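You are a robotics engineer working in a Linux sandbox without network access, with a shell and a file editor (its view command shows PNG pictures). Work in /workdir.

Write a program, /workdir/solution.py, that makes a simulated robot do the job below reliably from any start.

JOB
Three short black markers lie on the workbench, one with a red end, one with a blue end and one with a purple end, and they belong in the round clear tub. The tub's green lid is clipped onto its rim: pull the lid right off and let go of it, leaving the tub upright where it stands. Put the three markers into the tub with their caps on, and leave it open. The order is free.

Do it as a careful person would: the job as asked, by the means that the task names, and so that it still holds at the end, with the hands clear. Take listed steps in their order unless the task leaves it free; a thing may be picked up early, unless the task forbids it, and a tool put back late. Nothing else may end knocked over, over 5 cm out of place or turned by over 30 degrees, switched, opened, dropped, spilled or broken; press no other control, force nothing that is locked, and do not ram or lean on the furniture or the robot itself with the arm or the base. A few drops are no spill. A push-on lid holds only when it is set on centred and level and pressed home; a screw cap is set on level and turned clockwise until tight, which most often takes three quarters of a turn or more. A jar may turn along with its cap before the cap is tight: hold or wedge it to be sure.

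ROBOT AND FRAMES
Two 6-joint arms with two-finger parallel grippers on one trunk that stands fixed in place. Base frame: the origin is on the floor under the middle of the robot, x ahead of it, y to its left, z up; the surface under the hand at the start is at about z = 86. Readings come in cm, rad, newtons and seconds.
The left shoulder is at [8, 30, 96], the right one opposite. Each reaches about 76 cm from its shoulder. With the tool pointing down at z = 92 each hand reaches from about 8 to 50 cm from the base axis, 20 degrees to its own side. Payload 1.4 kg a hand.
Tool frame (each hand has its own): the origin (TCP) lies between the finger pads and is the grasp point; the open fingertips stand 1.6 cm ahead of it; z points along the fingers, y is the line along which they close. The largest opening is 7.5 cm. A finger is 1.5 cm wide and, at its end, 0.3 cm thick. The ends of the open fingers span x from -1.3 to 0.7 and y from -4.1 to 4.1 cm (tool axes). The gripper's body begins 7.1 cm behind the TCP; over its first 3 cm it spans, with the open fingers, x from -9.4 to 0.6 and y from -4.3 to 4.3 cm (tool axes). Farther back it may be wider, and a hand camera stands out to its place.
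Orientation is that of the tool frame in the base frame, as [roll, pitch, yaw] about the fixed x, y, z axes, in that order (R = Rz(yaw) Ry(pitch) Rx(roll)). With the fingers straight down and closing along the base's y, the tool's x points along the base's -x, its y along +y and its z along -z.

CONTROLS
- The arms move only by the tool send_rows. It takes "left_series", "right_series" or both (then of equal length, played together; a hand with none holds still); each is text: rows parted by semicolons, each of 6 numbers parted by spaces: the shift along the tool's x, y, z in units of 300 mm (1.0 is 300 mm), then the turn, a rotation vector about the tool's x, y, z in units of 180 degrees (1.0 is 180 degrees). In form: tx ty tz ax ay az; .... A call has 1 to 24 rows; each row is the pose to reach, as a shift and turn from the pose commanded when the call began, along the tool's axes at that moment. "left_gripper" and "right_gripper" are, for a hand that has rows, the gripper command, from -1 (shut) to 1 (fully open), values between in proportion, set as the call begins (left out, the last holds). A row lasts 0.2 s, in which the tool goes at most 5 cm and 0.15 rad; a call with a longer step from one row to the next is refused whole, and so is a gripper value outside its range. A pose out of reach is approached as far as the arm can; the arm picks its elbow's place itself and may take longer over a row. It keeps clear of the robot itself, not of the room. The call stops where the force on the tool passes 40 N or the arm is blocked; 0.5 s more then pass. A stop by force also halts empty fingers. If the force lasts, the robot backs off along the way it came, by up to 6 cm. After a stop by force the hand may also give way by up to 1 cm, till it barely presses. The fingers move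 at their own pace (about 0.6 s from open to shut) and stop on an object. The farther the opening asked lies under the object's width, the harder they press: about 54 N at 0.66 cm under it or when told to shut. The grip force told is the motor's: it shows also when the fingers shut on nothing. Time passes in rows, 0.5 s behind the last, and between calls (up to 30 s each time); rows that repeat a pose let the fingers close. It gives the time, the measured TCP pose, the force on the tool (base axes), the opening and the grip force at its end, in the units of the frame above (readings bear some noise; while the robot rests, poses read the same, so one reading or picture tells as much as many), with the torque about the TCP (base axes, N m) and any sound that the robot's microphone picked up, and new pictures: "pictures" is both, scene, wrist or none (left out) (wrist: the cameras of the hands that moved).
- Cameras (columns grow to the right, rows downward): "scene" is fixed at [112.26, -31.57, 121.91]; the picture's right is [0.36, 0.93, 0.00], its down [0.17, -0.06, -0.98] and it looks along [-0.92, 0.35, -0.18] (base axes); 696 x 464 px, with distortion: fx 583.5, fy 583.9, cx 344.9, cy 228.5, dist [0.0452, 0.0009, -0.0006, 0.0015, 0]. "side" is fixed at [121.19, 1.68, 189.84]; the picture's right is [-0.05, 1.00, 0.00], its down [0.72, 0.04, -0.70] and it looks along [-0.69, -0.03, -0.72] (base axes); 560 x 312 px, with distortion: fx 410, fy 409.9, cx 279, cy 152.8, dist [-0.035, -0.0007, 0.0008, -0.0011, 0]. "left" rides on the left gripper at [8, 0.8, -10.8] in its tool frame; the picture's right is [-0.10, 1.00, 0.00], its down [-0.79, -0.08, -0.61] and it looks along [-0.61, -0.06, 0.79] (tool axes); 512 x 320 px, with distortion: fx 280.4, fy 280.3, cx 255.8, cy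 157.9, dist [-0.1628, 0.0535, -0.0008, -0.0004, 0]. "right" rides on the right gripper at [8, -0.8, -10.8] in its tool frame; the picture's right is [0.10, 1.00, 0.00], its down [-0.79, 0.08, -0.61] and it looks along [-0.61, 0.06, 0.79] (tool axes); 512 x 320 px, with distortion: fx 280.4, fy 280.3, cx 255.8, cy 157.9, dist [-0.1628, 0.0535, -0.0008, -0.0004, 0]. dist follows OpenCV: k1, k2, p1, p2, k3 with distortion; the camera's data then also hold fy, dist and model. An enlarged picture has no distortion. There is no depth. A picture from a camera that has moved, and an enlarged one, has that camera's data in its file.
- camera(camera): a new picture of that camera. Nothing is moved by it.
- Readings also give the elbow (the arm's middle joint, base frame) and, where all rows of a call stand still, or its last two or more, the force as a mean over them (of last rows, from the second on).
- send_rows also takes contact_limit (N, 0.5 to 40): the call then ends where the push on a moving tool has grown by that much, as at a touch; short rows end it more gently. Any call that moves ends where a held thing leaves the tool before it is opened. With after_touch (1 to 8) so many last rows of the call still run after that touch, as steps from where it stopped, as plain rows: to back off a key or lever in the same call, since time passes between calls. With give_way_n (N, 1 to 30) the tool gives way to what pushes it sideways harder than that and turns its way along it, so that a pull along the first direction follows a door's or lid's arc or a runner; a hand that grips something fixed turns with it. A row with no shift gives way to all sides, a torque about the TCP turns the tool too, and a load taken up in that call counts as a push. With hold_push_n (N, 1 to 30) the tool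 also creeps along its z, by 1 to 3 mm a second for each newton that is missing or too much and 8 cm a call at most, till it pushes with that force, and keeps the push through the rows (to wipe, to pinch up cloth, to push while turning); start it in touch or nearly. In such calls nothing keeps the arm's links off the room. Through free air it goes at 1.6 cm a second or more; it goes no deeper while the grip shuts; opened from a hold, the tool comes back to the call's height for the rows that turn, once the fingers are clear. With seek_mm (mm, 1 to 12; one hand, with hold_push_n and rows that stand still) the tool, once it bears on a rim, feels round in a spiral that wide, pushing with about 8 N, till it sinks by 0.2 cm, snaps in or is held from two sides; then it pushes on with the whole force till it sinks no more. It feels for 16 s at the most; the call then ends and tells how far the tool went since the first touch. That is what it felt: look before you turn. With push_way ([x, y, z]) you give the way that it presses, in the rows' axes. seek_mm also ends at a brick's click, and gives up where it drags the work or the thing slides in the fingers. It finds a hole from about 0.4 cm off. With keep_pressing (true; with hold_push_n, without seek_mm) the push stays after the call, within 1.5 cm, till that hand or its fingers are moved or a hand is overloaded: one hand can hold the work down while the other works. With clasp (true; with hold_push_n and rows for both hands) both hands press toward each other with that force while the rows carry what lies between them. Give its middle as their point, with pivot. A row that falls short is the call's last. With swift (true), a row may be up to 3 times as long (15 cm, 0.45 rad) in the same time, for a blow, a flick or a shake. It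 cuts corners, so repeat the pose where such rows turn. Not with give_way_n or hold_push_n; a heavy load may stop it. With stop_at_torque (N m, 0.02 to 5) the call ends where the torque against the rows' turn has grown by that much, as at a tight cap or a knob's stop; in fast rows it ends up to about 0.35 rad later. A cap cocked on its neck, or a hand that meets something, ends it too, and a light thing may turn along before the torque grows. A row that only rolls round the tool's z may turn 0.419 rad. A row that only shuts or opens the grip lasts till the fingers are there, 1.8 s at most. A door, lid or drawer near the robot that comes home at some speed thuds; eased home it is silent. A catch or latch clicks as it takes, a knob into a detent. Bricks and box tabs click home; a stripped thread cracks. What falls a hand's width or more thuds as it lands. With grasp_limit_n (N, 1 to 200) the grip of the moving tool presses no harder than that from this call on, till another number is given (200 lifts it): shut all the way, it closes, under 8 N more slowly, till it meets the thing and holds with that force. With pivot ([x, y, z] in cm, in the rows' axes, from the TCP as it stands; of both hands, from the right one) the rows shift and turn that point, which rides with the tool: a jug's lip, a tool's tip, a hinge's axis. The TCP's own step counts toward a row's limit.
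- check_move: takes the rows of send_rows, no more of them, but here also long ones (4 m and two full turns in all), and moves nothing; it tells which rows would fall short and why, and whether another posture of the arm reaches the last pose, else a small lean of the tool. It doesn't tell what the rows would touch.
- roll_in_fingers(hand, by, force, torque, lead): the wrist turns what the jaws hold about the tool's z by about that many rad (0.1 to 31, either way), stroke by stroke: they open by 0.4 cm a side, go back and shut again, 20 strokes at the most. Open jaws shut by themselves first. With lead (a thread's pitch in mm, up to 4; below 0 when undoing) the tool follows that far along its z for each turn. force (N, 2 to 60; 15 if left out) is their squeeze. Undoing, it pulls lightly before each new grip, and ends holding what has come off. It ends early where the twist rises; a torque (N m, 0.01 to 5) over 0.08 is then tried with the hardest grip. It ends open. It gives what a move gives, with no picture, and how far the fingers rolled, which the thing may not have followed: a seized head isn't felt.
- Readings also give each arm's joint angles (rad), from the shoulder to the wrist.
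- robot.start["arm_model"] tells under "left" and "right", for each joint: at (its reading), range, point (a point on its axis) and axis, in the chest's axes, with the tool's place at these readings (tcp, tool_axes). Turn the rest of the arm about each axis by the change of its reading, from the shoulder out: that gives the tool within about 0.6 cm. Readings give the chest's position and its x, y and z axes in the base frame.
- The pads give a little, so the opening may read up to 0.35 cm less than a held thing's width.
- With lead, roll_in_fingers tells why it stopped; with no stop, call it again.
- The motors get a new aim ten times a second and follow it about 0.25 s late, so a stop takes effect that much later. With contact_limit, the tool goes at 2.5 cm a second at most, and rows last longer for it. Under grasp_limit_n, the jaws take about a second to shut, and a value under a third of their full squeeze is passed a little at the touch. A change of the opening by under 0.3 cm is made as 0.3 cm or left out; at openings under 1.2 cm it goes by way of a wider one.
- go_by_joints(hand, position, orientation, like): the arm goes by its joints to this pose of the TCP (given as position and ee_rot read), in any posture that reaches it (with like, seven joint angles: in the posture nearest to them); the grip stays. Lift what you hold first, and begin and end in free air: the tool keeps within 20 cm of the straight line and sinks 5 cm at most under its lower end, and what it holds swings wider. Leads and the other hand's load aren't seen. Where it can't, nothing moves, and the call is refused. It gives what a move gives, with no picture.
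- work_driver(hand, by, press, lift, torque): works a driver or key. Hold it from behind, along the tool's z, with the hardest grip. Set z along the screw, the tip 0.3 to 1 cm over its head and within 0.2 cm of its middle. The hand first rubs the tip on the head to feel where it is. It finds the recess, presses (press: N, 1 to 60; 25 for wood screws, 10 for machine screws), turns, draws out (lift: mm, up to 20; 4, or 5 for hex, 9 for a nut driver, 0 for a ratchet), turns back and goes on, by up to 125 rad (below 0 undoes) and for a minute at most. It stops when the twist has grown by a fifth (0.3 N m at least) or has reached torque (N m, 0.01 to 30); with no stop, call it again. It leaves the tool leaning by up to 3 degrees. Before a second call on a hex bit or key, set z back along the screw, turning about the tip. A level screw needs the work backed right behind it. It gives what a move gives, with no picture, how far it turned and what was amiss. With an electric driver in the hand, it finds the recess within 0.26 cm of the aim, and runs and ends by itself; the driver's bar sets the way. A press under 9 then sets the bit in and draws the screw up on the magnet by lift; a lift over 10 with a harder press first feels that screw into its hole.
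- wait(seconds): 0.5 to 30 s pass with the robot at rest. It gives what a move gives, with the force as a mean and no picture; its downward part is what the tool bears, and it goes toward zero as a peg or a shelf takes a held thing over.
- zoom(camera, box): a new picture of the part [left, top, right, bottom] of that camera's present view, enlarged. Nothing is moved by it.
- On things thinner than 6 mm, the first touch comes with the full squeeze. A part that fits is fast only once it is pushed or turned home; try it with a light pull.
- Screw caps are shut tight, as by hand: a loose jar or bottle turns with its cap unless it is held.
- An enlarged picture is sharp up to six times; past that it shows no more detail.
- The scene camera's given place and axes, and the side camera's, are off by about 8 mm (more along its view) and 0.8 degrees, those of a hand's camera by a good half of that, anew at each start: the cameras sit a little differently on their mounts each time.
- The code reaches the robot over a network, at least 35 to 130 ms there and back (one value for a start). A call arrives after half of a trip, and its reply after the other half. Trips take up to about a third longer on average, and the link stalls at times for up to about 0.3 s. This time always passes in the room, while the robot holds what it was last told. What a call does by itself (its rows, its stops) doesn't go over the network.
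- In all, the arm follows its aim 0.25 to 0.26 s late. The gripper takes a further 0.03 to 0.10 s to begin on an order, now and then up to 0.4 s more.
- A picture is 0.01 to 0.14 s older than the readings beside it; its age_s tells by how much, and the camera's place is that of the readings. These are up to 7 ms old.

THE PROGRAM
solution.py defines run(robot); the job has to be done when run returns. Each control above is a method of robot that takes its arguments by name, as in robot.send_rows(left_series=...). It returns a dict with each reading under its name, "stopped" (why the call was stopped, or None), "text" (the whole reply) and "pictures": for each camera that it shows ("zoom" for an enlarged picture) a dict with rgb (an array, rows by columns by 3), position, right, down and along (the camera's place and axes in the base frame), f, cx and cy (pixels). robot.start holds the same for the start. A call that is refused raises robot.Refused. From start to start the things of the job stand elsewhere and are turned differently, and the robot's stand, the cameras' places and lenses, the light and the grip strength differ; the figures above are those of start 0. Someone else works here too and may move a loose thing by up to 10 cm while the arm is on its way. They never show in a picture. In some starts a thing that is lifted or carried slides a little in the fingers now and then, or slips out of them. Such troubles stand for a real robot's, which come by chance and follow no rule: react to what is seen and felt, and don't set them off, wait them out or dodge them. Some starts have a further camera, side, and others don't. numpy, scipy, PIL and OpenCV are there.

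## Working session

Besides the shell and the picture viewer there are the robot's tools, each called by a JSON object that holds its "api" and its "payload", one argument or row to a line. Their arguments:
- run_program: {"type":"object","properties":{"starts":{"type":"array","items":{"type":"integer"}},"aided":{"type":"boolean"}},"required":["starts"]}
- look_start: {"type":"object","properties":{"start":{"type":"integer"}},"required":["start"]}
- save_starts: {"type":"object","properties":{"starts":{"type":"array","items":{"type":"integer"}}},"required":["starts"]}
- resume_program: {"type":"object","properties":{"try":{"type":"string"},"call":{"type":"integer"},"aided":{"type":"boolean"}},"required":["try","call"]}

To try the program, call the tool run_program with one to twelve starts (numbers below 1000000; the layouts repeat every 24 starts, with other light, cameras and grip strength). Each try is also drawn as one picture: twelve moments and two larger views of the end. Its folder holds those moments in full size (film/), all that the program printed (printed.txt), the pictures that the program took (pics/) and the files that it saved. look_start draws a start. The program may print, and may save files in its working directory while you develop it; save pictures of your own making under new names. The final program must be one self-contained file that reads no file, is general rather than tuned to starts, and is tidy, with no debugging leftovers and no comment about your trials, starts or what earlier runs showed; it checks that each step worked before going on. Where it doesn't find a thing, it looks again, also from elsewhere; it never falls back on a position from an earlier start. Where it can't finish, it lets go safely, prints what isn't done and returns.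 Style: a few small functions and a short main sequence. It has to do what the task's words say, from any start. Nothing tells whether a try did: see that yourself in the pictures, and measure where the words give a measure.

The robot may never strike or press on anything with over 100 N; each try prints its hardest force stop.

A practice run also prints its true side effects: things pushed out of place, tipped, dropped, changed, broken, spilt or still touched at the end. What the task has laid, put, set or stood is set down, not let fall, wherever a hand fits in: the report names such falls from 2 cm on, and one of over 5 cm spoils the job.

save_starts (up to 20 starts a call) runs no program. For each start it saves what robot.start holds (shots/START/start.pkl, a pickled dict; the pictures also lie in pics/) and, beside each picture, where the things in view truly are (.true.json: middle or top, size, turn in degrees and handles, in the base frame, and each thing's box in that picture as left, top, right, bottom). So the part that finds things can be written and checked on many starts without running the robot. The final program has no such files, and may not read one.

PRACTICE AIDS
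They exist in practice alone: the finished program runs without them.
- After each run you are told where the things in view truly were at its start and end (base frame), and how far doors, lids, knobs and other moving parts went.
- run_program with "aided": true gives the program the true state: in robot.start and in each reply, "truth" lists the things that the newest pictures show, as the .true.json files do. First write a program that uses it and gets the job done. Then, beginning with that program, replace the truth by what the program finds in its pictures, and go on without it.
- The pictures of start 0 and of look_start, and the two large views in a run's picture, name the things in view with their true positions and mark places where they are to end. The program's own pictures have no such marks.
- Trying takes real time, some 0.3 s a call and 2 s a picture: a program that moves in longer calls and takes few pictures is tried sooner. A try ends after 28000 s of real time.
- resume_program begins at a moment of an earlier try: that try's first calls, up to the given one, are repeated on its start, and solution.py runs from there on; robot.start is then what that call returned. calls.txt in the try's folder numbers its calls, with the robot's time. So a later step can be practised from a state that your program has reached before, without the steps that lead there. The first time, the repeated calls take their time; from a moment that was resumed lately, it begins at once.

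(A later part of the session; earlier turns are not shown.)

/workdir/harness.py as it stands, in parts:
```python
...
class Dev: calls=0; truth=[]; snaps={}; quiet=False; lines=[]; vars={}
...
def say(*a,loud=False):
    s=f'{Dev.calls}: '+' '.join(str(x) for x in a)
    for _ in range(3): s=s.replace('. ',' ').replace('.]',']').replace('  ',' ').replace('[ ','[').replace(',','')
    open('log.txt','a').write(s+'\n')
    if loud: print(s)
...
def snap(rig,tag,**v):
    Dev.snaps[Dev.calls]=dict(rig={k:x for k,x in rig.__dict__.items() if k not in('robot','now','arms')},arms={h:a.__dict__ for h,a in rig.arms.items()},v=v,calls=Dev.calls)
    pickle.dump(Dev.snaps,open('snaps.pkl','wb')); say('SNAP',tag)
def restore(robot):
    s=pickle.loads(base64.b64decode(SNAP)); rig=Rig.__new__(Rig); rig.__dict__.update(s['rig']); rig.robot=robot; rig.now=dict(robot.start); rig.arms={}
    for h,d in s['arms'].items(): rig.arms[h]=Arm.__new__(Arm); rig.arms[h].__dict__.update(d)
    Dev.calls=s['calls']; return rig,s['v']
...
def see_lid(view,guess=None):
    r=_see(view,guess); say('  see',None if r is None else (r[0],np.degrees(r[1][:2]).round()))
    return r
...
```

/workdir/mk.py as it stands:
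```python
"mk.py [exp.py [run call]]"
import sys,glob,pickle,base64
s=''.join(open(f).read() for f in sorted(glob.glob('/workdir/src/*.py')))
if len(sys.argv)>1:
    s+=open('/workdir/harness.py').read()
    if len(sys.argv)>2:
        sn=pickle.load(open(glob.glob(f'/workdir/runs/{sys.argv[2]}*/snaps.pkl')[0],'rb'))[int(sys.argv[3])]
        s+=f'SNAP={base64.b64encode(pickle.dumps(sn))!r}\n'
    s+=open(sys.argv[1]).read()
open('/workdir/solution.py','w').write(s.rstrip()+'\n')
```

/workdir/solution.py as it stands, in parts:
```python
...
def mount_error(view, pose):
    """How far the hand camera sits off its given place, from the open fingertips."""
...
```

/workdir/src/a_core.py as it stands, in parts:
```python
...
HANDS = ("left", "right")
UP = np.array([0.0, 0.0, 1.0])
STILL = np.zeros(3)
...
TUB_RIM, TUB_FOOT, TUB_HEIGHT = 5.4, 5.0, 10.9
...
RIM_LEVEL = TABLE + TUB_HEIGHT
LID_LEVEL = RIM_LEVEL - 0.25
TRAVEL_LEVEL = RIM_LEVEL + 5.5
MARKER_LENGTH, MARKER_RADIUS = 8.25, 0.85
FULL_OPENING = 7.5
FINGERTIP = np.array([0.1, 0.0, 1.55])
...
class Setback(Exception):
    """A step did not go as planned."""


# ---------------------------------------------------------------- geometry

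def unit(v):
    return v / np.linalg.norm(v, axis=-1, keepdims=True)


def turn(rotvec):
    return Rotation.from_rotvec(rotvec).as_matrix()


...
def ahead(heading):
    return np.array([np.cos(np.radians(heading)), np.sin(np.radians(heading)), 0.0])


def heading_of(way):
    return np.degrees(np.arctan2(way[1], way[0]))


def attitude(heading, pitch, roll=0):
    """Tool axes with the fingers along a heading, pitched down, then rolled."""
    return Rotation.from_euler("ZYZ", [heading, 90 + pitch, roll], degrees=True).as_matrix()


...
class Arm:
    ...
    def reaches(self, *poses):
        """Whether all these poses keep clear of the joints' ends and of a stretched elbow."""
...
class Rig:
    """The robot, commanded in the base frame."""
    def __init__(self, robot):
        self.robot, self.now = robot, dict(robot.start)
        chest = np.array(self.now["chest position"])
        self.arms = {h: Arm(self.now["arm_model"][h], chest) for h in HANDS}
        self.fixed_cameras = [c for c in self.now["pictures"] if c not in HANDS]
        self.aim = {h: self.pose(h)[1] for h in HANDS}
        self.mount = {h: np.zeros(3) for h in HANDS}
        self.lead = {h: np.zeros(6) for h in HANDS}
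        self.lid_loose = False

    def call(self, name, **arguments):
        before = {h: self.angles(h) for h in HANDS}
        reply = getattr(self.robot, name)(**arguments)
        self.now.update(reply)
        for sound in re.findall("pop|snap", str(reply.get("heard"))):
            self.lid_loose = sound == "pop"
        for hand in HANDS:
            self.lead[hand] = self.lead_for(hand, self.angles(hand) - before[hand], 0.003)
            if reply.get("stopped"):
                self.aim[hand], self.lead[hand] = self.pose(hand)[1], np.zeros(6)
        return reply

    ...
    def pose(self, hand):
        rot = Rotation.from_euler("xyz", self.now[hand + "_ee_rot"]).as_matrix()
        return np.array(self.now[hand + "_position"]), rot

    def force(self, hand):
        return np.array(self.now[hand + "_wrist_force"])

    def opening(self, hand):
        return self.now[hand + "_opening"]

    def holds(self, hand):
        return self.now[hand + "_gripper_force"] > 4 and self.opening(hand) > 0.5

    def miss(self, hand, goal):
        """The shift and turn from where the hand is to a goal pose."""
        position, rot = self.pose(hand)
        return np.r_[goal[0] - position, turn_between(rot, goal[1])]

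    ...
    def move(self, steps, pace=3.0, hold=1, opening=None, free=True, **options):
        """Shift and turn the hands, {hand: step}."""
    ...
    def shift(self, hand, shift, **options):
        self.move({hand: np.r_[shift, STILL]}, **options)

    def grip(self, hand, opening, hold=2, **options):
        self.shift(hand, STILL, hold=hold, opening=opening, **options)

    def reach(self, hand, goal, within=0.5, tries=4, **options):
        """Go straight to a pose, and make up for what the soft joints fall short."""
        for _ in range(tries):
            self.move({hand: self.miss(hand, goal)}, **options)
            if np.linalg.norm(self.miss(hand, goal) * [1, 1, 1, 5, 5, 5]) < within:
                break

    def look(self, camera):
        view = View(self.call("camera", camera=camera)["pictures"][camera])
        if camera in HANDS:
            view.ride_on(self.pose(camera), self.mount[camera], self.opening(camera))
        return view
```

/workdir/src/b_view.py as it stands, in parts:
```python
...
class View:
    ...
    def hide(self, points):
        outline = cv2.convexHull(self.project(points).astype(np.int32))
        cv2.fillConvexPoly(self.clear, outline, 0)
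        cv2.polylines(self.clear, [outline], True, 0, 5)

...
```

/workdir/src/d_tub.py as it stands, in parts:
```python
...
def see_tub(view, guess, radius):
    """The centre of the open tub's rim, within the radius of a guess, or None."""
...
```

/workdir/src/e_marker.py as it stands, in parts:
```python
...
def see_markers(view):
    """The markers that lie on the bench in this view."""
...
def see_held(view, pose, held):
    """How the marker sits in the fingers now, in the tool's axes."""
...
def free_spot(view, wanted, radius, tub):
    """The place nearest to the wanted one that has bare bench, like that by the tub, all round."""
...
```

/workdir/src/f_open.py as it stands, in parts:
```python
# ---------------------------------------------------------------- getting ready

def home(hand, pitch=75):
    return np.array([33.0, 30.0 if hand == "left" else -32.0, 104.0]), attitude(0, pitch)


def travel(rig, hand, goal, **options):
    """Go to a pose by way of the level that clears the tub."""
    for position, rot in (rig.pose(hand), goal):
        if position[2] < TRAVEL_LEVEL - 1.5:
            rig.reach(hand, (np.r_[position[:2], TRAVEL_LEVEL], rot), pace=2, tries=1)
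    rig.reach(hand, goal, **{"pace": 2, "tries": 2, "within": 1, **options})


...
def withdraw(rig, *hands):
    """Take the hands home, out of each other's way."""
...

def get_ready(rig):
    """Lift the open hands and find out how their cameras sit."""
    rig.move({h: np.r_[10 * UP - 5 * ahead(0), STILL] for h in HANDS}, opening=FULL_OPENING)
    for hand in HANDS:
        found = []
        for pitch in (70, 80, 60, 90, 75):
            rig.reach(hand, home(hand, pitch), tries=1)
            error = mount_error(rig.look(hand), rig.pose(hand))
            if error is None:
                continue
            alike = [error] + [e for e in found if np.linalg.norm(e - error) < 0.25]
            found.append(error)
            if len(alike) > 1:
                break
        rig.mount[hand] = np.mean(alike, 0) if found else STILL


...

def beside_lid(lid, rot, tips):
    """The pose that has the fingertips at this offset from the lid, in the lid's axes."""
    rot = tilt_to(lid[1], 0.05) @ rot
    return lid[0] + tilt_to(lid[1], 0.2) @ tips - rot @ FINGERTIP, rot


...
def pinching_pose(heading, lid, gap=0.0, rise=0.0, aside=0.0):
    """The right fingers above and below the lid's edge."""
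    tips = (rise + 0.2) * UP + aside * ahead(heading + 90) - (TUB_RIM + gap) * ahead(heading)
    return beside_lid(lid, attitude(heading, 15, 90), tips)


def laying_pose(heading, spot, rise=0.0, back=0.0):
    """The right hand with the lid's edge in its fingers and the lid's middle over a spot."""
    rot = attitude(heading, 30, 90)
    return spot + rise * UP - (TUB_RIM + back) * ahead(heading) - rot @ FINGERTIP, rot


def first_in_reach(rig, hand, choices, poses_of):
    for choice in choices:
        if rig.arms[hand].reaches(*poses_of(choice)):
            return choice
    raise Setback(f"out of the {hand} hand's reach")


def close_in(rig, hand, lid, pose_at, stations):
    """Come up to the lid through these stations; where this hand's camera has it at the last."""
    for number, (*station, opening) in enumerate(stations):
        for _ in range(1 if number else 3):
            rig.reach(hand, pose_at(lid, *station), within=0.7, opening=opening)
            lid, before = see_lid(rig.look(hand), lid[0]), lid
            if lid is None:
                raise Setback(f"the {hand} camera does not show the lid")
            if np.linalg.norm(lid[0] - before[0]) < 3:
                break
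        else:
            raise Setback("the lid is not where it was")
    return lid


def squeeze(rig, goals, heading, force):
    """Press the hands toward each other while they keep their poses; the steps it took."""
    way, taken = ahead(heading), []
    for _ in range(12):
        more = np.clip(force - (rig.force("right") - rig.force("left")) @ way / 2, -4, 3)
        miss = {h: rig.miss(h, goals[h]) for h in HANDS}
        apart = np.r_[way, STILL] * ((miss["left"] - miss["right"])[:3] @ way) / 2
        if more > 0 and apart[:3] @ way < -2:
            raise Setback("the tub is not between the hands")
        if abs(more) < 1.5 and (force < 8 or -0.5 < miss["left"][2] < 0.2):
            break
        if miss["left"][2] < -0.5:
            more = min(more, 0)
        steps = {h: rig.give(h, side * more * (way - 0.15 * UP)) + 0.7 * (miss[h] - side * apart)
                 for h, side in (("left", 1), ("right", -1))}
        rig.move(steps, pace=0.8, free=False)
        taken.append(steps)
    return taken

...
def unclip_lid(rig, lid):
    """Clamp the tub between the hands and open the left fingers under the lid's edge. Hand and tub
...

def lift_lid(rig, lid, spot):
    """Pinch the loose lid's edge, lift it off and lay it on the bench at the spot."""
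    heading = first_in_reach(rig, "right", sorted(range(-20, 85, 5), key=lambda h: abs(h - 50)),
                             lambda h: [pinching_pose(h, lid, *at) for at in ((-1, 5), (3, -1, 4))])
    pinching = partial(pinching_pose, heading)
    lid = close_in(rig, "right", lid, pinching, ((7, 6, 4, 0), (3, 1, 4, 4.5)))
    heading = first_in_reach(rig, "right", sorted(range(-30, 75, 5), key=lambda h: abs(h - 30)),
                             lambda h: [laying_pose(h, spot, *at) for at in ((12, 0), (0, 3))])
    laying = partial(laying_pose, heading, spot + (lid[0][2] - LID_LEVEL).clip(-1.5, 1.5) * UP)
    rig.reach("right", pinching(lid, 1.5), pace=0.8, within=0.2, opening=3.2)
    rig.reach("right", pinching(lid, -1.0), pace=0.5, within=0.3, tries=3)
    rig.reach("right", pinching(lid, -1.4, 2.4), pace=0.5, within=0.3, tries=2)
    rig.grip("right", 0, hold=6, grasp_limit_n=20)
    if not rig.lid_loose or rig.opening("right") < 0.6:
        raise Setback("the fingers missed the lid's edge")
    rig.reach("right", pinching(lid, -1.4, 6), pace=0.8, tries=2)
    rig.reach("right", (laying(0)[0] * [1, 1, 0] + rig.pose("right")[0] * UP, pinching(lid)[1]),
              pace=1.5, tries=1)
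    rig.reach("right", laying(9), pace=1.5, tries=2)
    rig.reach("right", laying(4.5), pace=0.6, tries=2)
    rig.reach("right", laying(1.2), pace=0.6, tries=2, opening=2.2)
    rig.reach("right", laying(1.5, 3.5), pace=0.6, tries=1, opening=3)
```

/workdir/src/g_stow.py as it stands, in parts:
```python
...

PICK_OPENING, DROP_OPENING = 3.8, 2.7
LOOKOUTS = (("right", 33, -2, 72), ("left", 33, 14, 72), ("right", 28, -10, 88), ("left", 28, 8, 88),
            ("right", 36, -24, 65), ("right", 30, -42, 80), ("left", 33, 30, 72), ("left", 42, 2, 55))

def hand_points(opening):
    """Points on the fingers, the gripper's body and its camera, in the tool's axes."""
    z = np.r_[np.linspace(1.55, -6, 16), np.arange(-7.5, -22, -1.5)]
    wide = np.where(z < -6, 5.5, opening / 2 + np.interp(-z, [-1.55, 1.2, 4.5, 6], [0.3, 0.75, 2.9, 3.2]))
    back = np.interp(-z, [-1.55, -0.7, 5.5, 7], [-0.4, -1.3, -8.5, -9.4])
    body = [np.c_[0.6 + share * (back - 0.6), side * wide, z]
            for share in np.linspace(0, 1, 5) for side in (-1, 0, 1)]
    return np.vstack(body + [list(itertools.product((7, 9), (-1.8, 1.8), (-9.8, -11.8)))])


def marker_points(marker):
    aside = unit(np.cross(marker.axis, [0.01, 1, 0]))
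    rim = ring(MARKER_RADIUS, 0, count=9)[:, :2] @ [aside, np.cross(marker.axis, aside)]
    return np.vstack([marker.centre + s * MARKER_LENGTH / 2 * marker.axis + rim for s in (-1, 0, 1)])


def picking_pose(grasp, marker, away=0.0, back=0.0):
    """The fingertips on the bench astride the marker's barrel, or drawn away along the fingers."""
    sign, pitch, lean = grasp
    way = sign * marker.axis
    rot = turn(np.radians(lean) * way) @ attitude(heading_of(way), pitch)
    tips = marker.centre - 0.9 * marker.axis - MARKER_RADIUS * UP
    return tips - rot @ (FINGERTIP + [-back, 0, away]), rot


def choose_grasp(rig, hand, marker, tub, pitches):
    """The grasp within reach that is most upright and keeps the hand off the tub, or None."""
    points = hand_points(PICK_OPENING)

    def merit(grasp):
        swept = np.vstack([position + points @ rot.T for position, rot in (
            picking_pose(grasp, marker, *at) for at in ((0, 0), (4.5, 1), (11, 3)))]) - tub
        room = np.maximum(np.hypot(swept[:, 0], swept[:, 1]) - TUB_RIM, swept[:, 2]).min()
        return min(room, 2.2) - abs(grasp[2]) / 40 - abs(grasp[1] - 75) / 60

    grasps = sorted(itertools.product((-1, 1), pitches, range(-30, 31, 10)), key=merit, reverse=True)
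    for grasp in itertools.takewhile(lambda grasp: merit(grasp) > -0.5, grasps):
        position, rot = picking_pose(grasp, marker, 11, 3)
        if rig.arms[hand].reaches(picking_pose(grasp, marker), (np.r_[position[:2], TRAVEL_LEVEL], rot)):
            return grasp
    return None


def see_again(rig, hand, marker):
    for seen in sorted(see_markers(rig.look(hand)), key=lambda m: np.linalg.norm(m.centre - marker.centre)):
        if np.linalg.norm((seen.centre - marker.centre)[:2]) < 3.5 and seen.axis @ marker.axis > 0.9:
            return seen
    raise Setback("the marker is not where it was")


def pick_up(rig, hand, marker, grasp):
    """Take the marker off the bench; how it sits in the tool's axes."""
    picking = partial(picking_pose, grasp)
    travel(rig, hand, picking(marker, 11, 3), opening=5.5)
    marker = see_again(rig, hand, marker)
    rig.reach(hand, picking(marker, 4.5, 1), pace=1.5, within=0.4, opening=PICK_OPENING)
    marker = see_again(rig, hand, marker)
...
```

```bash
cd /workdir && python - <<'E'
s=open('src/a_core.py').read()
s=s.replace('''        self.lid_loose = False

''','''        self.held = {}  # how a marker sits in a hand, in the tool's axes
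        self.tub = None  # the centre of the rim, where it was last seen
        self.lid_loose = False

''')
s=s.replace('''    """A step did not go as planned."""

''','''    """A step did not go as planned."""


@contextlib.contextmanager
def trying():
    """Let a step fail, so that the caller can look again."""
    try:
        yield
    except Setback as why:
        print("setback:", why)

''')
s=s.replace('''        reply = getattr(self.robot, name)(**arguments)
''','''        try:
            reply = getattr(self.robot, name)(**arguments)
        except self.robot.Refused as why:
            raise Setback(f"{name} was refused: {why}") from why
''')
open('src/a_core.py','w').write(s)

s=open('src/f_open.py').read()
i=s.index('def get_ready'); j=s.index('def beside_lid')
s=s[:i]+'''def first_in_reach(rig, hand, choices, poses_of):
    for choice in choices:
        if rig.arms[hand].reaches(*poses_of(choice)):
            return choice
    raise Setback(f"out of the {hand} hand's reach")


def look_from(rig, hand, position, heading=0, **options):
    """A view from this place, with the fingers as steep as the wrist allows."""
    withdraw(rig, *(other for other in HANDS if other != hand))
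    rot = first_in_reach(rig, hand, (attitude(heading, pitch) for pitch in range(74, 30, -4)),
                         lambda rot: [(np.array(position, float), rot)])
    travel(rig, hand, (np.array(position, float), rot), **options)
    return rig.look(hand)


def look_round(rig):
    """Views of the bench from one place after another."""
    for hand, x, y, heading in LOOKOUTS:
        yield look_from(rig, hand, (x, y, 105), heading, opening=0)


def look_at_tub(rig, aside=0):
    heading = heading_of(rig.tub - rig.arms["right"].points[0])
    place = rig.tub - 12 * ahead(heading) + aside * ahead(heading + 90)
    return look_from(rig, "right", np.r_[place[:2], RIM_LEVEL + 10], heading, opening=0)


def find_spot(rig, wanted, radius):
    view = look_from(rig, "right", (30, min(wanted[1], -8), 104), opening=0)
    return free_spot(view, wanted, radius, rig.tub)


def get_ready(rig):
    """Lift the open hands and find out how their cameras sit."""
    rig.move({h: np.r_[10 * UP - 5 * ahead(0), STILL] for h in HANDS}, opening=FULL_OPENING)
    for hand, side in (("left", 1), ("right", -1)):
        found = []
        for x, y in ((31, 32), (27, 34), (23, 31), (34, 36), (29, 38), (25, 28)):
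            error = mount_error(look_from(rig, hand, (x, side * y, 103)), rig.pose(hand))
            if error is None:
                continue
            alike = [error] + [e for e in found if np.linalg.norm(e - error) < 0.25]
            found.append(error)
            if len(alike) > 1:
                break
        rig.mount[hand] = np.mean(alike, 0) if found else STILL


# ---------------------------------------------------------------- taking the lid off

def find_lid(rig):
    """Where the lid is; a far camera tells its direction better than its distance."""
    for view in itertools.chain(map(rig.look, rig.fixed_cameras), look_round(rig)):
        lid = see_lid(view)
        if lid:
            ray = unit(lid[0] - view.eye)
            slide = (LID_LEVEL - lid[0][2]) * ray[2] / (ray[2] ** 2 + 0.1)
            return np.r_[(lid[0] + slide * ray)[:2], LID_LEVEL]
    raise Setback("the lid was not found")


'''+s[j:]
k=s.rindex('def first_in_reach'); l=s.index('def close_in')
s=s[:k]+s[l:]
s=s.replace('''def home(hand, pitch=75):
    return np.array([33.0, 30.0 if hand == "left" else -32.0, 104.0]), attitude(0, pitch)
''','''LOOKOUTS = (("right", 31, -8, 15), ("left", 31, 13, -10), ("left", 40, 4, -20), ("right", 20, -14, 20),
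            ("left", 20, 16, 0), ("right", 36, -22, 0), ("right", 26, -42, 0), ("left", 30, 30, 0))


def home(hand):
    return np.array([31.0, 32.0 if hand == "left" else -32.0, 103.0]), attitude(0, 72)
''').replace('- getting ready','- moving and looking')
i=s.index('def lift_lid')
s=s[:i]+'''def pinch_lid(rig, lid):
    """Hook the loose lid's edge up, pinch it and lift it clear of the tub."""
    heading = first_in_reach(rig, "right", sorted(range(-20, 85, 5), key=lambda h: abs(h - 50)),
                             lambda h: [pinching_pose(h, lid, *at) for at in ((-1, 5), (3, -1, 4))])
    pinching = partial(pinching_pose, heading)
    lid = close_in(rig, "right", lid, pinching, ((7, 6, 4, 0), (3, 1, 4, 4.5)))
    rig.reach("right", pinching(lid, 1.5), pace=0.8, within=0.2, opening=3.2)
    rig.reach("right", pinching(lid, -1.0), pace=0.5, within=0.3, tries=3)
    rig.reach("right", pinching(lid, -1.4, 2.4), pace=0.5, within=0.3, tries=2)
    rig.grip("right", 0, hold=6, grasp_limit_n=20)
    if not rig.lid_loose or not rig.holds("right"):
        rig.grip("right", 3.2, hold=3)
        raise Setback("the fingers missed the lid's edge")
    rig.tub = lid[0]
    rig.reach("right", pinching(lid, -1.4, 6), pace=0.8, tries=2)


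def lay_lid(rig, spot):
    """Carry the lid to the spot, set its far edge down and ease the near one after it."""
    heading = first_in_reach(rig, "right", sorted(range(-30, 75, 5), key=lambda h: abs(h - 30)),
                             lambda h: [laying_pose(h, spot, *at) for at in ((12, 0), (0, 3))])
    laying = partial(laying_pose, heading, spot + (rig.tub[2] - LID_LEVEL).clip(-1.5, 1.5) * UP)
    position, rot = rig.pose("right")
    rig.reach("right", (np.r_[laying(0)[0][:2], position[2]], rot), pace=1.5, tries=1)
    rig.reach("right", laying(9), pace=1.5, tries=2)
    rig.reach("right", laying(4.5), pace=0.6, tries=2)
    rig.reach("right", laying(1.2), pace=0.6, tries=2, opening=2.2)
    rig.reach("right", laying(1.5, 3.5), pace=0.6, tries=1, opening=3)


def open_tub(rig):
    """Take the lid off and lay it on the bench to the right, till the tub shows without it."""
    rig.tub = find_lid(rig)
    for _ in range(6):
        lid = see_lid(look_at_tub(rig))
        if lid is None or lid[0][2] < LID_LEVEL - 5:
            if rig.lid_loose:
                return
            rig.tub = find_lid(rig)
            continue
        rig.tub = np.r_[lid[0][:2], LID_LEVEL]
        spot, lid = find_spot(rig, rig.tub - [3, 18, 0], 8), (rig.tub, UP)
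        with trying():
            if not rig.lid_loose:
                lid = unclip_lid(rig, lid)
                withdraw(rig, "left")
                rig.shift("right", 6 * UP - 4 * rig.pose("right")[1][:, 2])
            pinch_lid(rig, lid)
        for _ in range(2):
            if rig.holds("right"):
                with trying():
                    lay_lid(rig, spot)
        withdraw(rig)
    raise Setback("the lid is still on the tub")


'''
open('src/f_open.py','w').write(s)

s=open('src/g_stow.py').read()
i=s.index('LOOKOUTS = '); j=s.index('\n\ndef hand_points')
s=s[:i]+s[j:]
i=s.index('def picking_pose')
s=s[:i]+'''def picking_pose(grasp, marker, away=0.0, back=0.0):
    """The fingertips on the bench astride the marker's barrel, or drawn away along the fingers."""
    way = grasp.sign * marker.axis
    rot = turn(np.radians(grasp.lean) * way) @ attitude(heading_of(way), grasp.pitch)
    tips = marker.centre - 0.9 * marker.axis - MARKER_RADIUS * UP
    return tips - rot @ (FINGERTIP + [-back, 0, away]), rot


def choose_grasp(rig, marker):
    """The grasp within reach that keeps off the tub and is most upright; best the right hand's."""
    points = hand_points(PICK_OPENING)

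    def merit(grasp):
        swept = np.vstack([position + points @ rot.T for position, rot in (
            picking_pose(grasp, marker, *at) for at in ((0, 0), (4.5, 1), (11, 3)))]) - rig.tub
        room = np.maximum(np.hypot(swept[:, 0], swept[:, 1]) - TUB_RIM, swept[:, 2]).min()
        return (min(room, 2.2) - (grasp.lean / 30) ** 2 - abs(grasp.pitch - 75) / 60
                - max(0, 54 - grasp.pitch) / 8 - 0.9 * (grasp.hand == "left"))

    grasps = [Grasp(hand, *rest) for hand, steepest in (("right", 90), ("left", 60))
              for rest in itertools.product((-1, 1), range(45, steepest + 1, 3), range(-30, 31, 10))]
    for worth, grasp in sorted(((merit(grasp), grasp) for grasp in grasps), reverse=True):
        position, rot = picking_pose(grasp, marker, 11, 3)
        if worth > -2 and rig.arms[grasp.hand].reaches(
                picking_pose(grasp, marker), (np.r_[position[:2], TRAVEL_LEVEL], rot)):
            return grasp
    raise Setback("a marker is out of reach")


def see_again(rig, hand, marker):
    for seen in see_markers(rig.look(hand)):
        if np.linalg.norm((seen.centre - marker.centre)[:2]) < 3.5 and seen.axis @ marker.axis > 0.9:
            return seen
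    raise Setback("the marker is not where it was")


def touch_down(rig, hand, pose_at):
    """Lower the fingertips till they press lightly on the bench."""
    rig.reach(hand, pose_at(2.2), pace=0.8, within=0.2)
    rig.reach(hand, pose_at(0.7), pace=0.5, within=0.3, tries=2)
    rig.shift(hand, (rig.miss(hand, pose_at(0))[2] - 0.6) * UP, pace=0.5)


def pick_up(rig, marker, grasp):
    """Take the marker off the bench and lift it to the level that clears the tub."""
    hand, picking = grasp.hand, partial(picking_pose, grasp)
    withdraw(rig, *(other for other in HANDS if other != hand))
    travel(rig, hand, picking(marker, 11, 3), opening=5.5)
    marker = see_again(rig, hand, marker)
    rig.reach(hand, picking(marker, 4.5, 1), pace=1.5, within=0.4, opening=PICK_OPENING)
    marker = see_again(rig, hand, marker)
    touch_down(rig, hand, partial(picking, marker))
    rig.grip(hand, 0, hold=6, grasp_limit_n=15)
    if not 1.3 < rig.opening(hand) < 2.1:
        rig.grip(hand, PICK_OPENING, hold=3)
        raise Setback("the fingers missed the marker")
    position, rot = picking(marker)
    rig.held[hand] = Marker((marker.centre - position) @ rot, marker.axis @ rot)
    rig.reach(hand, picking(marker, 4), pace=0.8, tries=1)
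    above = np.r_[picking(marker, 4)[0][:2], TRAVEL_LEVEL]
    rot = first_in_reach(rig, hand, (rot @ turn([0, -nod, 0]) for nod in np.arange(0, 0.6, 0.1)),
                         lambda rot: [(above, rot)])
    rig.reach(hand, (above, rot), pace=1.5, tries=1)


def set_down(rig, hand, spot):
    """Lay the held marker on the bench at the spot, pointing away from the hand's shoulder."""
    axis = rig.held[hand].axis
    sign = -np.sign(axis[0])
    grasp = Grasp(hand, sign, np.clip(np.degrees(np.arccos(sign * axis[2])), 45, 75), 0)
    way = first_in_reach(rig, hand, map(ahead, (0, -10, 10, -20, 20, -30, 30)), lambda way: [
        picking_pose(grasp, Marker(spot, sign * way), *at) for at in ((0, 0), (11, 3))])
    laying = partial(picking_pose, grasp, Marker(spot + MARKER_RADIUS * UP, sign * way))
    travel(rig, hand, laying(6))
    touch_down(rig, hand, laying)
    rig.grip(hand, PICK_OPENING, hold=4)
    rig.reach(hand, laying(6), pace=0.8, tries=1)


def dropping_pose(rig, rot, rise, back=0.0):
    """The held marker centred over the tub, its lowest point so far above the rim."""
    held = rig.held["right"]
    over = rig.tub - back * ahead(heading_of(rot[:, 2])) - rot @ held.centre
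    return np.r_[over[:2], rig.tub[2] + rise - (marker_points(held) @ rot[2]).min()], rot


def check_aim(rig, radius):
    """See how the marker sits and where the tub is; by how much that moves the aim."""
    view, (position, rot) = rig.look("right"), rig.pose("right")
    before = dropping_pose(rig, rot, 0)[0]
    rig.held["right"] = see_held(view, (position, rot), rig.held["right"])
    view.hide(position + marker_points(rig.held["right"]) @ rot.T)
    tub = see_tub(view, rig.tub, radius)
    if tub is None:
        raise Setback("the tub does not show under the marker")
    rig.tub = tub
    return np.linalg.norm(dropping_pose(rig, rot, 0)[0] - before)


def put_in(rig):
    """Lower the right hand's marker into the tub as far as the fingers fit, and let go."""
    heading = heading_of(rig.tub - rig.arms["right"].points[0])
    rot = first_in_reach(rig, "right", (attitude(heading, pitch) for pitch in range(66, 30, -3)),
                         lambda rot: [dropping_pose(rig, rot, *at) for at in ((4, 1), (-4, -1))])
    dropping = partial(dropping_pose, rig, rot)
    travel(rig, "right", dropping(5, 5))
    if check_aim(rig, 12) > 4:
        raise Setback("the tub is not where it was")
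    for _ in range(3):
        rig.reach("right", dropping(2.3, 1), pace=1.2, within=0.4)
        if check_aim(rig, 4) < 1.2:
            break
    else:
        raise Setback("the aim at the tub does not settle")
    rig.reach("right", dropping(1), pace=0.6, within=0.2)
    points = dropping(0)[0] - rig.tub + hand_points(DROP_OPENING) @ rot.T
    depth = points[np.hypot(points[:, 0], points[:, 1]) > TUB_RIM - 1.4, 2].min()
    for share in (0.5, 1):
        rig.reach("right", dropping(-share * depth), pace=0.5, within=0.3, tries=2)
    rig.grip("right", DROP_OPENING, hold=5)
    rig.reach("right", dropping(3), pace=0.8, tries=1)


def find_tub(rig):
    """Bring the tub's place up to date; the view that shows it."""
    for aside in (0, -8, 8):
        view = look_at_tub(rig, aside)
        tub = see_tub(view, rig.tub, 13)
        if tub is not None:
            rig.tub = tub
            return view
    raise Setback("the open tub was not found")


def markers_outside(rig):
    """The markers on the bench in the first view that shows any, from right to left."""
    for view in look_round(rig):
        markers = [m for m in see_markers(view) if np.linalg.norm((m.centre - rig.tub)[:2]) > TUB_RIM]
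        if markers:
            return sorted(markers, key=lambda marker: marker.centre[1])
    return []


def stow(rig, marker):
    """Put this marker into the tub, or have the left hand bring it within the right one's reach."""
    grasp = choose_grasp(rig, marker)
    spot = find_spot(rig, np.array([46, max(rig.tub[1] + 15, -4)]), 6)
    with trying():
        pick_up(rig, marker, grasp)
    for _ in range(4 if grasp.hand == "right" else 0):
        if rig.holds("right"):
            with trying():
                put_in(rig)
    if rig.holds(grasp.hand):
        set_down(rig, grasp.hand, spot)


def fill_tub(rig):
    for turn_number in range(14):
        with trying():
            find_tub(rig)
            markers = markers_outside(rig)
            if not markers:
                return
            stow(rig, markers[0])
    raise Setback("not all markers are in the tub")


def run(robot):
    rig = Rig(robot)
    try:
        get_ready(rig)
        open_tub(rig)
        fill_tub(rig)
        print("done")
    except Setback as why:
        print("not finished:", why)
    withdraw(rig)
'''
s=s.replace('PICK_OPENING, DROP_OPENING = 3.8, 2.7\n','Grasp = namedtuple("Grasp", "hand sign pitch lean")  # sign: 1 with the fingers toward the cap\nPICK_OPENING, DROP_OPENING = 3.8, 2.7\n')
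open('src/g_stow.py','w').write(s)

h=open('harness.py').read()
h+='''
def _near(name,p):
    c=[np.array(t['centre']) for t in Dev.truth if t['name']==name]
    return min(c,key=lambda t:np.linalg.norm(t-p)) if c else np.full(3,np.nan)
def _wrap(name,show):
    f=globals()[name]
    def g(*a,**k):
        r=f(*a,**k); say('  '+name,show(r,*a)); return r
    globals()[name]=g
_wrap('see_tub',lambda r,*a:None if r is None else (r,'true',_near('parts tub',r)+[0,0,5.45]))
_wrap('see_markers',lambda r,*a:[(m.centre,round(heading_of(-m.axis)),_near('mini marker',m.centre)) for m in r])
_wrap('see_held',lambda r,*a:(r.centre,round(np.degrees(np.arctan2(abs(r.axis[0]),-r.axis[2]*np.sign(r.axis[0]))))))
_wrap('choose_grasp',lambda r,*a:tuple(r))
_wrap('free_spot',lambda r,*a:r)
_wrap('mount_error',lambda r,*a:r)
_grip=Rig.grip
def _dgrip(self,hand,opening,*a,**k):
    if Dev.vars.get('peek') and self.lid_loose:
        self.look('scene'); p=self.pose(hand)[0]; say('  pregrip',opening,p,self.force(hand).round(),'mk',_near('mini marker',p),'tub',_near('parts tub',p),Dev.vars['parts tub']['tilt'])
    _grip(self,hand,opening,*a,**k); say('  grip',hand,self.opening(hand),self.now[hand+'_gripper_force'])
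Rig.grip=_dgrip
@contextlib.contextmanager
def trying():
    try: yield
    except Setback as why: say('setback:',why,loud=True)
'''
open('harness.py','w').write(h)
E
cat > x8.py <<'E'
def run(robot):
    rig=Rig(robot)
    try:
        get_ready(rig); open_tub(rig); snap(rig,'open'); Dev.vars['peek']=1
        fill_tub(rig); say('done',loud=True)
    except Setback as why: say('not finished',why,loud=True)
    withdraw(rig)
E
cat > x9.py <<'E'
def run(robot):
    rig,v=restore(robot); Dev.vars['peek']=1
    if not hasattr(rig,'held'): rig.held={}; rig.tub=v['lid'][0]
    try:
        fill_tub(rig); say('done',loud=True)
    except Setback as why: say('not finished',why,loud=True)
    withdraw(rig)
E
python mk.py x9.py 024_start10 78 && python -c "import ast;ast.parse(open('solution.py').read())"
```

```text
(no output)
```

{"api": "resume_program", "payload": {
  "try": "024_start10",
  "call": 78,
  "aided": true
}}

```text
start 10: the program crashed; ended at 134 s after 8 calls; force stops 0; side effects: none; picture: runs/028_start10/film.png
truly, at the start (base frame, cm): parts tub middle [44.2, -10.6, 91.5], turned 87.0 degrees; mini marker middle [42.3, 0.0, 86.9], turned -90.0 degrees; mini marker middle [48.3, 6.0, 86.9], turned -90.0 degrees; mini marker middle [42.3, 13.0, 86.9], turned -90.0 degrees; marker cap middle [39.3, 13.0, 86.9], turned -90.0 degrees; thick printed peg middle [60.5, -29.5, 87.5], turned -90.0 degrees; parts tub lid middle [44.2, -10.6, 96.7], turned 87.0 degrees; printed peg middle [62.0, -24.5, 87.5], turned -90.0 degrees; printed hook middle [63.1, -36.6, 86.4], turned -140.0 degrees; marker cap middle [45.3, 6.0, 86.9], turned -90.0 degrees; model kit runner middle [66.0, 21.0, 86.3], turned -84.0 degrees; index card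 middle [63.0, -11.5, 86.1], turned -94.0 degrees; marker cap middle [39.3, 0.0, 86.9], turned -90.0 degrees; printed hook middle [70.1, -27.9, 86.4], turned -65.0 degrees; printed test cube middle [71.0, -38.5, 87.0], turned -75.0 degrees; slotted bracket middle [68.2, 49.5, 88.2], slid to 0.0 (shut -0.5, open 0.5)
truly, at the end (base frame, cm): parts tub middle [44.7, -9.3, 91.5], turned 87.0 degrees; mini marker middle [42.3, 0.0, 86.9], turned -90.0 degrees; mini marker middle [48.3, 6.0, 86.9], turned -90.0 degrees; mini marker middle [42.3, 13.0, 86.9], turned -90.0 degrees; marker cap middle [39.3, 0.0, 86.9], turned -90.0 degrees; marker cap middle [39.3, 13.0, 86.9], turned -90.0 degrees; marker cap middle [45.3, 6.0, 86.9], turned -90.0 degrees; parts tub lid middle [44.6, -31.1, 86.5], turned 44.0 degrees; index card middle [63.0, -11.5, 86.1], turned -94.0 degrees; bent steel tab middle [67.2, 37.0, 88.7], turned to 40.0 degrees (shut -20.0, open 70.0); model kit runner middle [66.0, 21.0, 86.3], turned -84.0 degrees; model gear middle [67.5, 24.2, 86.3], turned -84.0 degrees; model wheel middle [64.7, 18.3, 86.3], turned -84.0 degrees; index card middle [63.5, 3.5, 86.1], turned -87.0 degrees; printed roller middle [67.8, 41.4, 89.5], turned -90.0 degrees; printed peg middle [62.0, -24.5, 87.5], turned -90.0 degrees
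truly, parts that move: slotted bracket slides from -5 (shut) to 5 (open) mm: 0 at the start, 0 to 0 on the way, 0 at the end; small socket screw turns from 0 (shut) to 200 (open) degrees: 0 at the start, 0 to 0 on the way, 0 at the end; bent steel tab turns from -20 (shut) to 70 (open) degrees: 40 at the start, 40 to 40 on the way, 40 at the end
Traceback (most recent call last):
  File "solution.py", line 1171, in run
    fill_tub(rig); say('done',loud=True)
    ~~~~~~~~^^^^^
  File "solution.py", line 1064, in fill_tub
    stow(rig, markers[0])
    ~~~~^^^^^^^^^^^^^^^^^
  File "solution.py", line 1046, in stow
    spot = find_spot(rig, np.array([46, max(rig.tub[1] + 15, -4)]), 6)
  File "solution.py", line 683, in find_spot
    return free_spot(view, wanted, radius, rig.tub)
  File "solution.py", line 1148, in g
    r=f(*a,**k); say('  '+name,show(r,*a)); return r
  File "solution.py", line 613, in free_spot
    tones -= np.median(tones[seen & (np.linalg.norm(BENCH - (wanted + tub)[:2] / 2, axis=2) < 12)], 0)
                                                             ~~~~~~~^~~~~
ValueError: operands could not be broadcast together with shapes (2,) (3,)
```

```bash
cd /workdir && sed -i 's|BENCH - (wanted + tub)\[:2\] / 2|BENCH - (wanted[:2] + tub[:2]) / 2|' src/e_marker.py && python mk.py x9.py 024_start10 78 && wc -l src/*
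```

```text
  240 src/a_core.py
  104 src/b_view.py
  103 src/c_lid.py
   52 src/d_tub.py
  119 src/e_marker.py
  259 src/f_open.py
  200 src/g_stow.py
 1077 total
```

{"api": "resume_program", "payload": {
  "try": "024_start10",
  "call": 78,
  "aided": true
}}

```text
start 10: the program ran to its end; ended at 507 s after 217 calls; force stops 3, the hardest at 42 N; side effects: none; picture: runs/029_start10/film.png
truly, at the start (base frame, cm): parts tub middle [44.2, -10.6, 91.5], turned 87.0 degrees; mini marker middle [42.3, 0.0, 86.9], turned -90.0 degrees; mini marker middle [48.3, 6.0, 86.9], turned -90.0 degrees; mini marker middle [42.3, 13.0, 86.9], turned -90.0 degrees; marker cap middle [39.3, 13.0, 86.9], turned -90.0 degrees; thick printed peg middle [60.5, -29.5, 87.5], turned -90.0 degrees; parts tub lid middle [44.2, -10.6, 96.7], turned 87.0 degrees; printed peg middle [62.0, -24.5, 87.5], turned -90.0 degrees; printed hook middle [63.1, -36.6, 86.4], turned -140.0 degrees; marker cap middle [45.3, 6.0, 86.9], turned -90.0 degrees; model kit runner middle [66.0, 21.0, 86.3], turned -84.0 degrees; index card middle [63.0, -11.5, 86.1], turned -94.0 degrees; marker cap middle [39.3, 0.0, 86.9], turned -90.0 degrees; printed hook middle [70.1, -27.9, 86.4], turned -65.0 degrees; printed test cube middle [71.0, -38.5, 87.0], turned -75.0 degrees; slotted bracket middle [68.2, 49.5, 88.2], slid to 0.0 (shut -0.5, open 0.5)
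truly, at the end (base frame, cm): parts tub middle [44.7, -9.3, 91.5], turned 87.0 degrees; mini marker middle [45.6, -10.3, 87.2], turned 114.0 degrees; mini marker middle [44.5, -7.9, 87.2], turned -69.0 degrees; mini marker middle [44.6, -9.3, 88.4], turned -67.0 degrees; parts tub lid middle [44.6, -31.1, 86.5], turned 44.0 degrees; marker cap middle [41.8, -10.5, 88.3], turned -67.0 degrees; marker cap middle [42.8, -11.5, 87.2], turned 114.0 degrees; marker cap middle [41.8, -9.0, 87.2], turned -69.0 degrees; thick printed peg middle [60.5, -29.5, 87.5], turned -90.0 degrees; printed peg middle [62.0, -24.5, 87.5], turned -90.0 degrees; printed hook middle [63.1, -36.6, 86.4], turned -140.0 degrees; bent steel tab middle [67.2, 37.0, 88.7], turned to 40.0 degrees (shut -20.0, open 70.0); index card middle [63.0, -11.5, 86.1], turned -94.0 degrees; model kit runner middle [66.0, 21.0, 86.3], turned -84.0 degrees; model wheel middle [64.7, 18.3, 86.3], turned -84.0 degrees; model gear middle [67.5, 24.2, 86.3], turned -84.0 degrees
truly, parts that move: slotted bracket slides from -5 (shut) to 5 (open) mm: 0 at the start, 0 to 0 on the way, 0 at the end; small socket screw turns from 0 (shut) to 200 (open) degrees: 0 at the start, 0 to 0 on the way, 0 at the end; bent steel tab turns from -20 (shut) to 70 (open) degrees: 40 at the start, 40 to 40 on the way, 40 at the end; big socket screw turns from 0 (shut) to 200 (open) degrees: 0 at the start, 0 to 0 on the way, 0 at the end
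100: setback: stopped in row 1 (left hand): the force on the tool passed its limit at 42 N (the readings are from after the stop)
121: setback: stopped in row 1 (left hand): the force on the tool passed its limit at 40 N (the readings are from after the stop)
145: setback: stopped in row 1 (left hand): the force on the tool passed its limit at 40 N (the readings are from after the stop)
295: done
```

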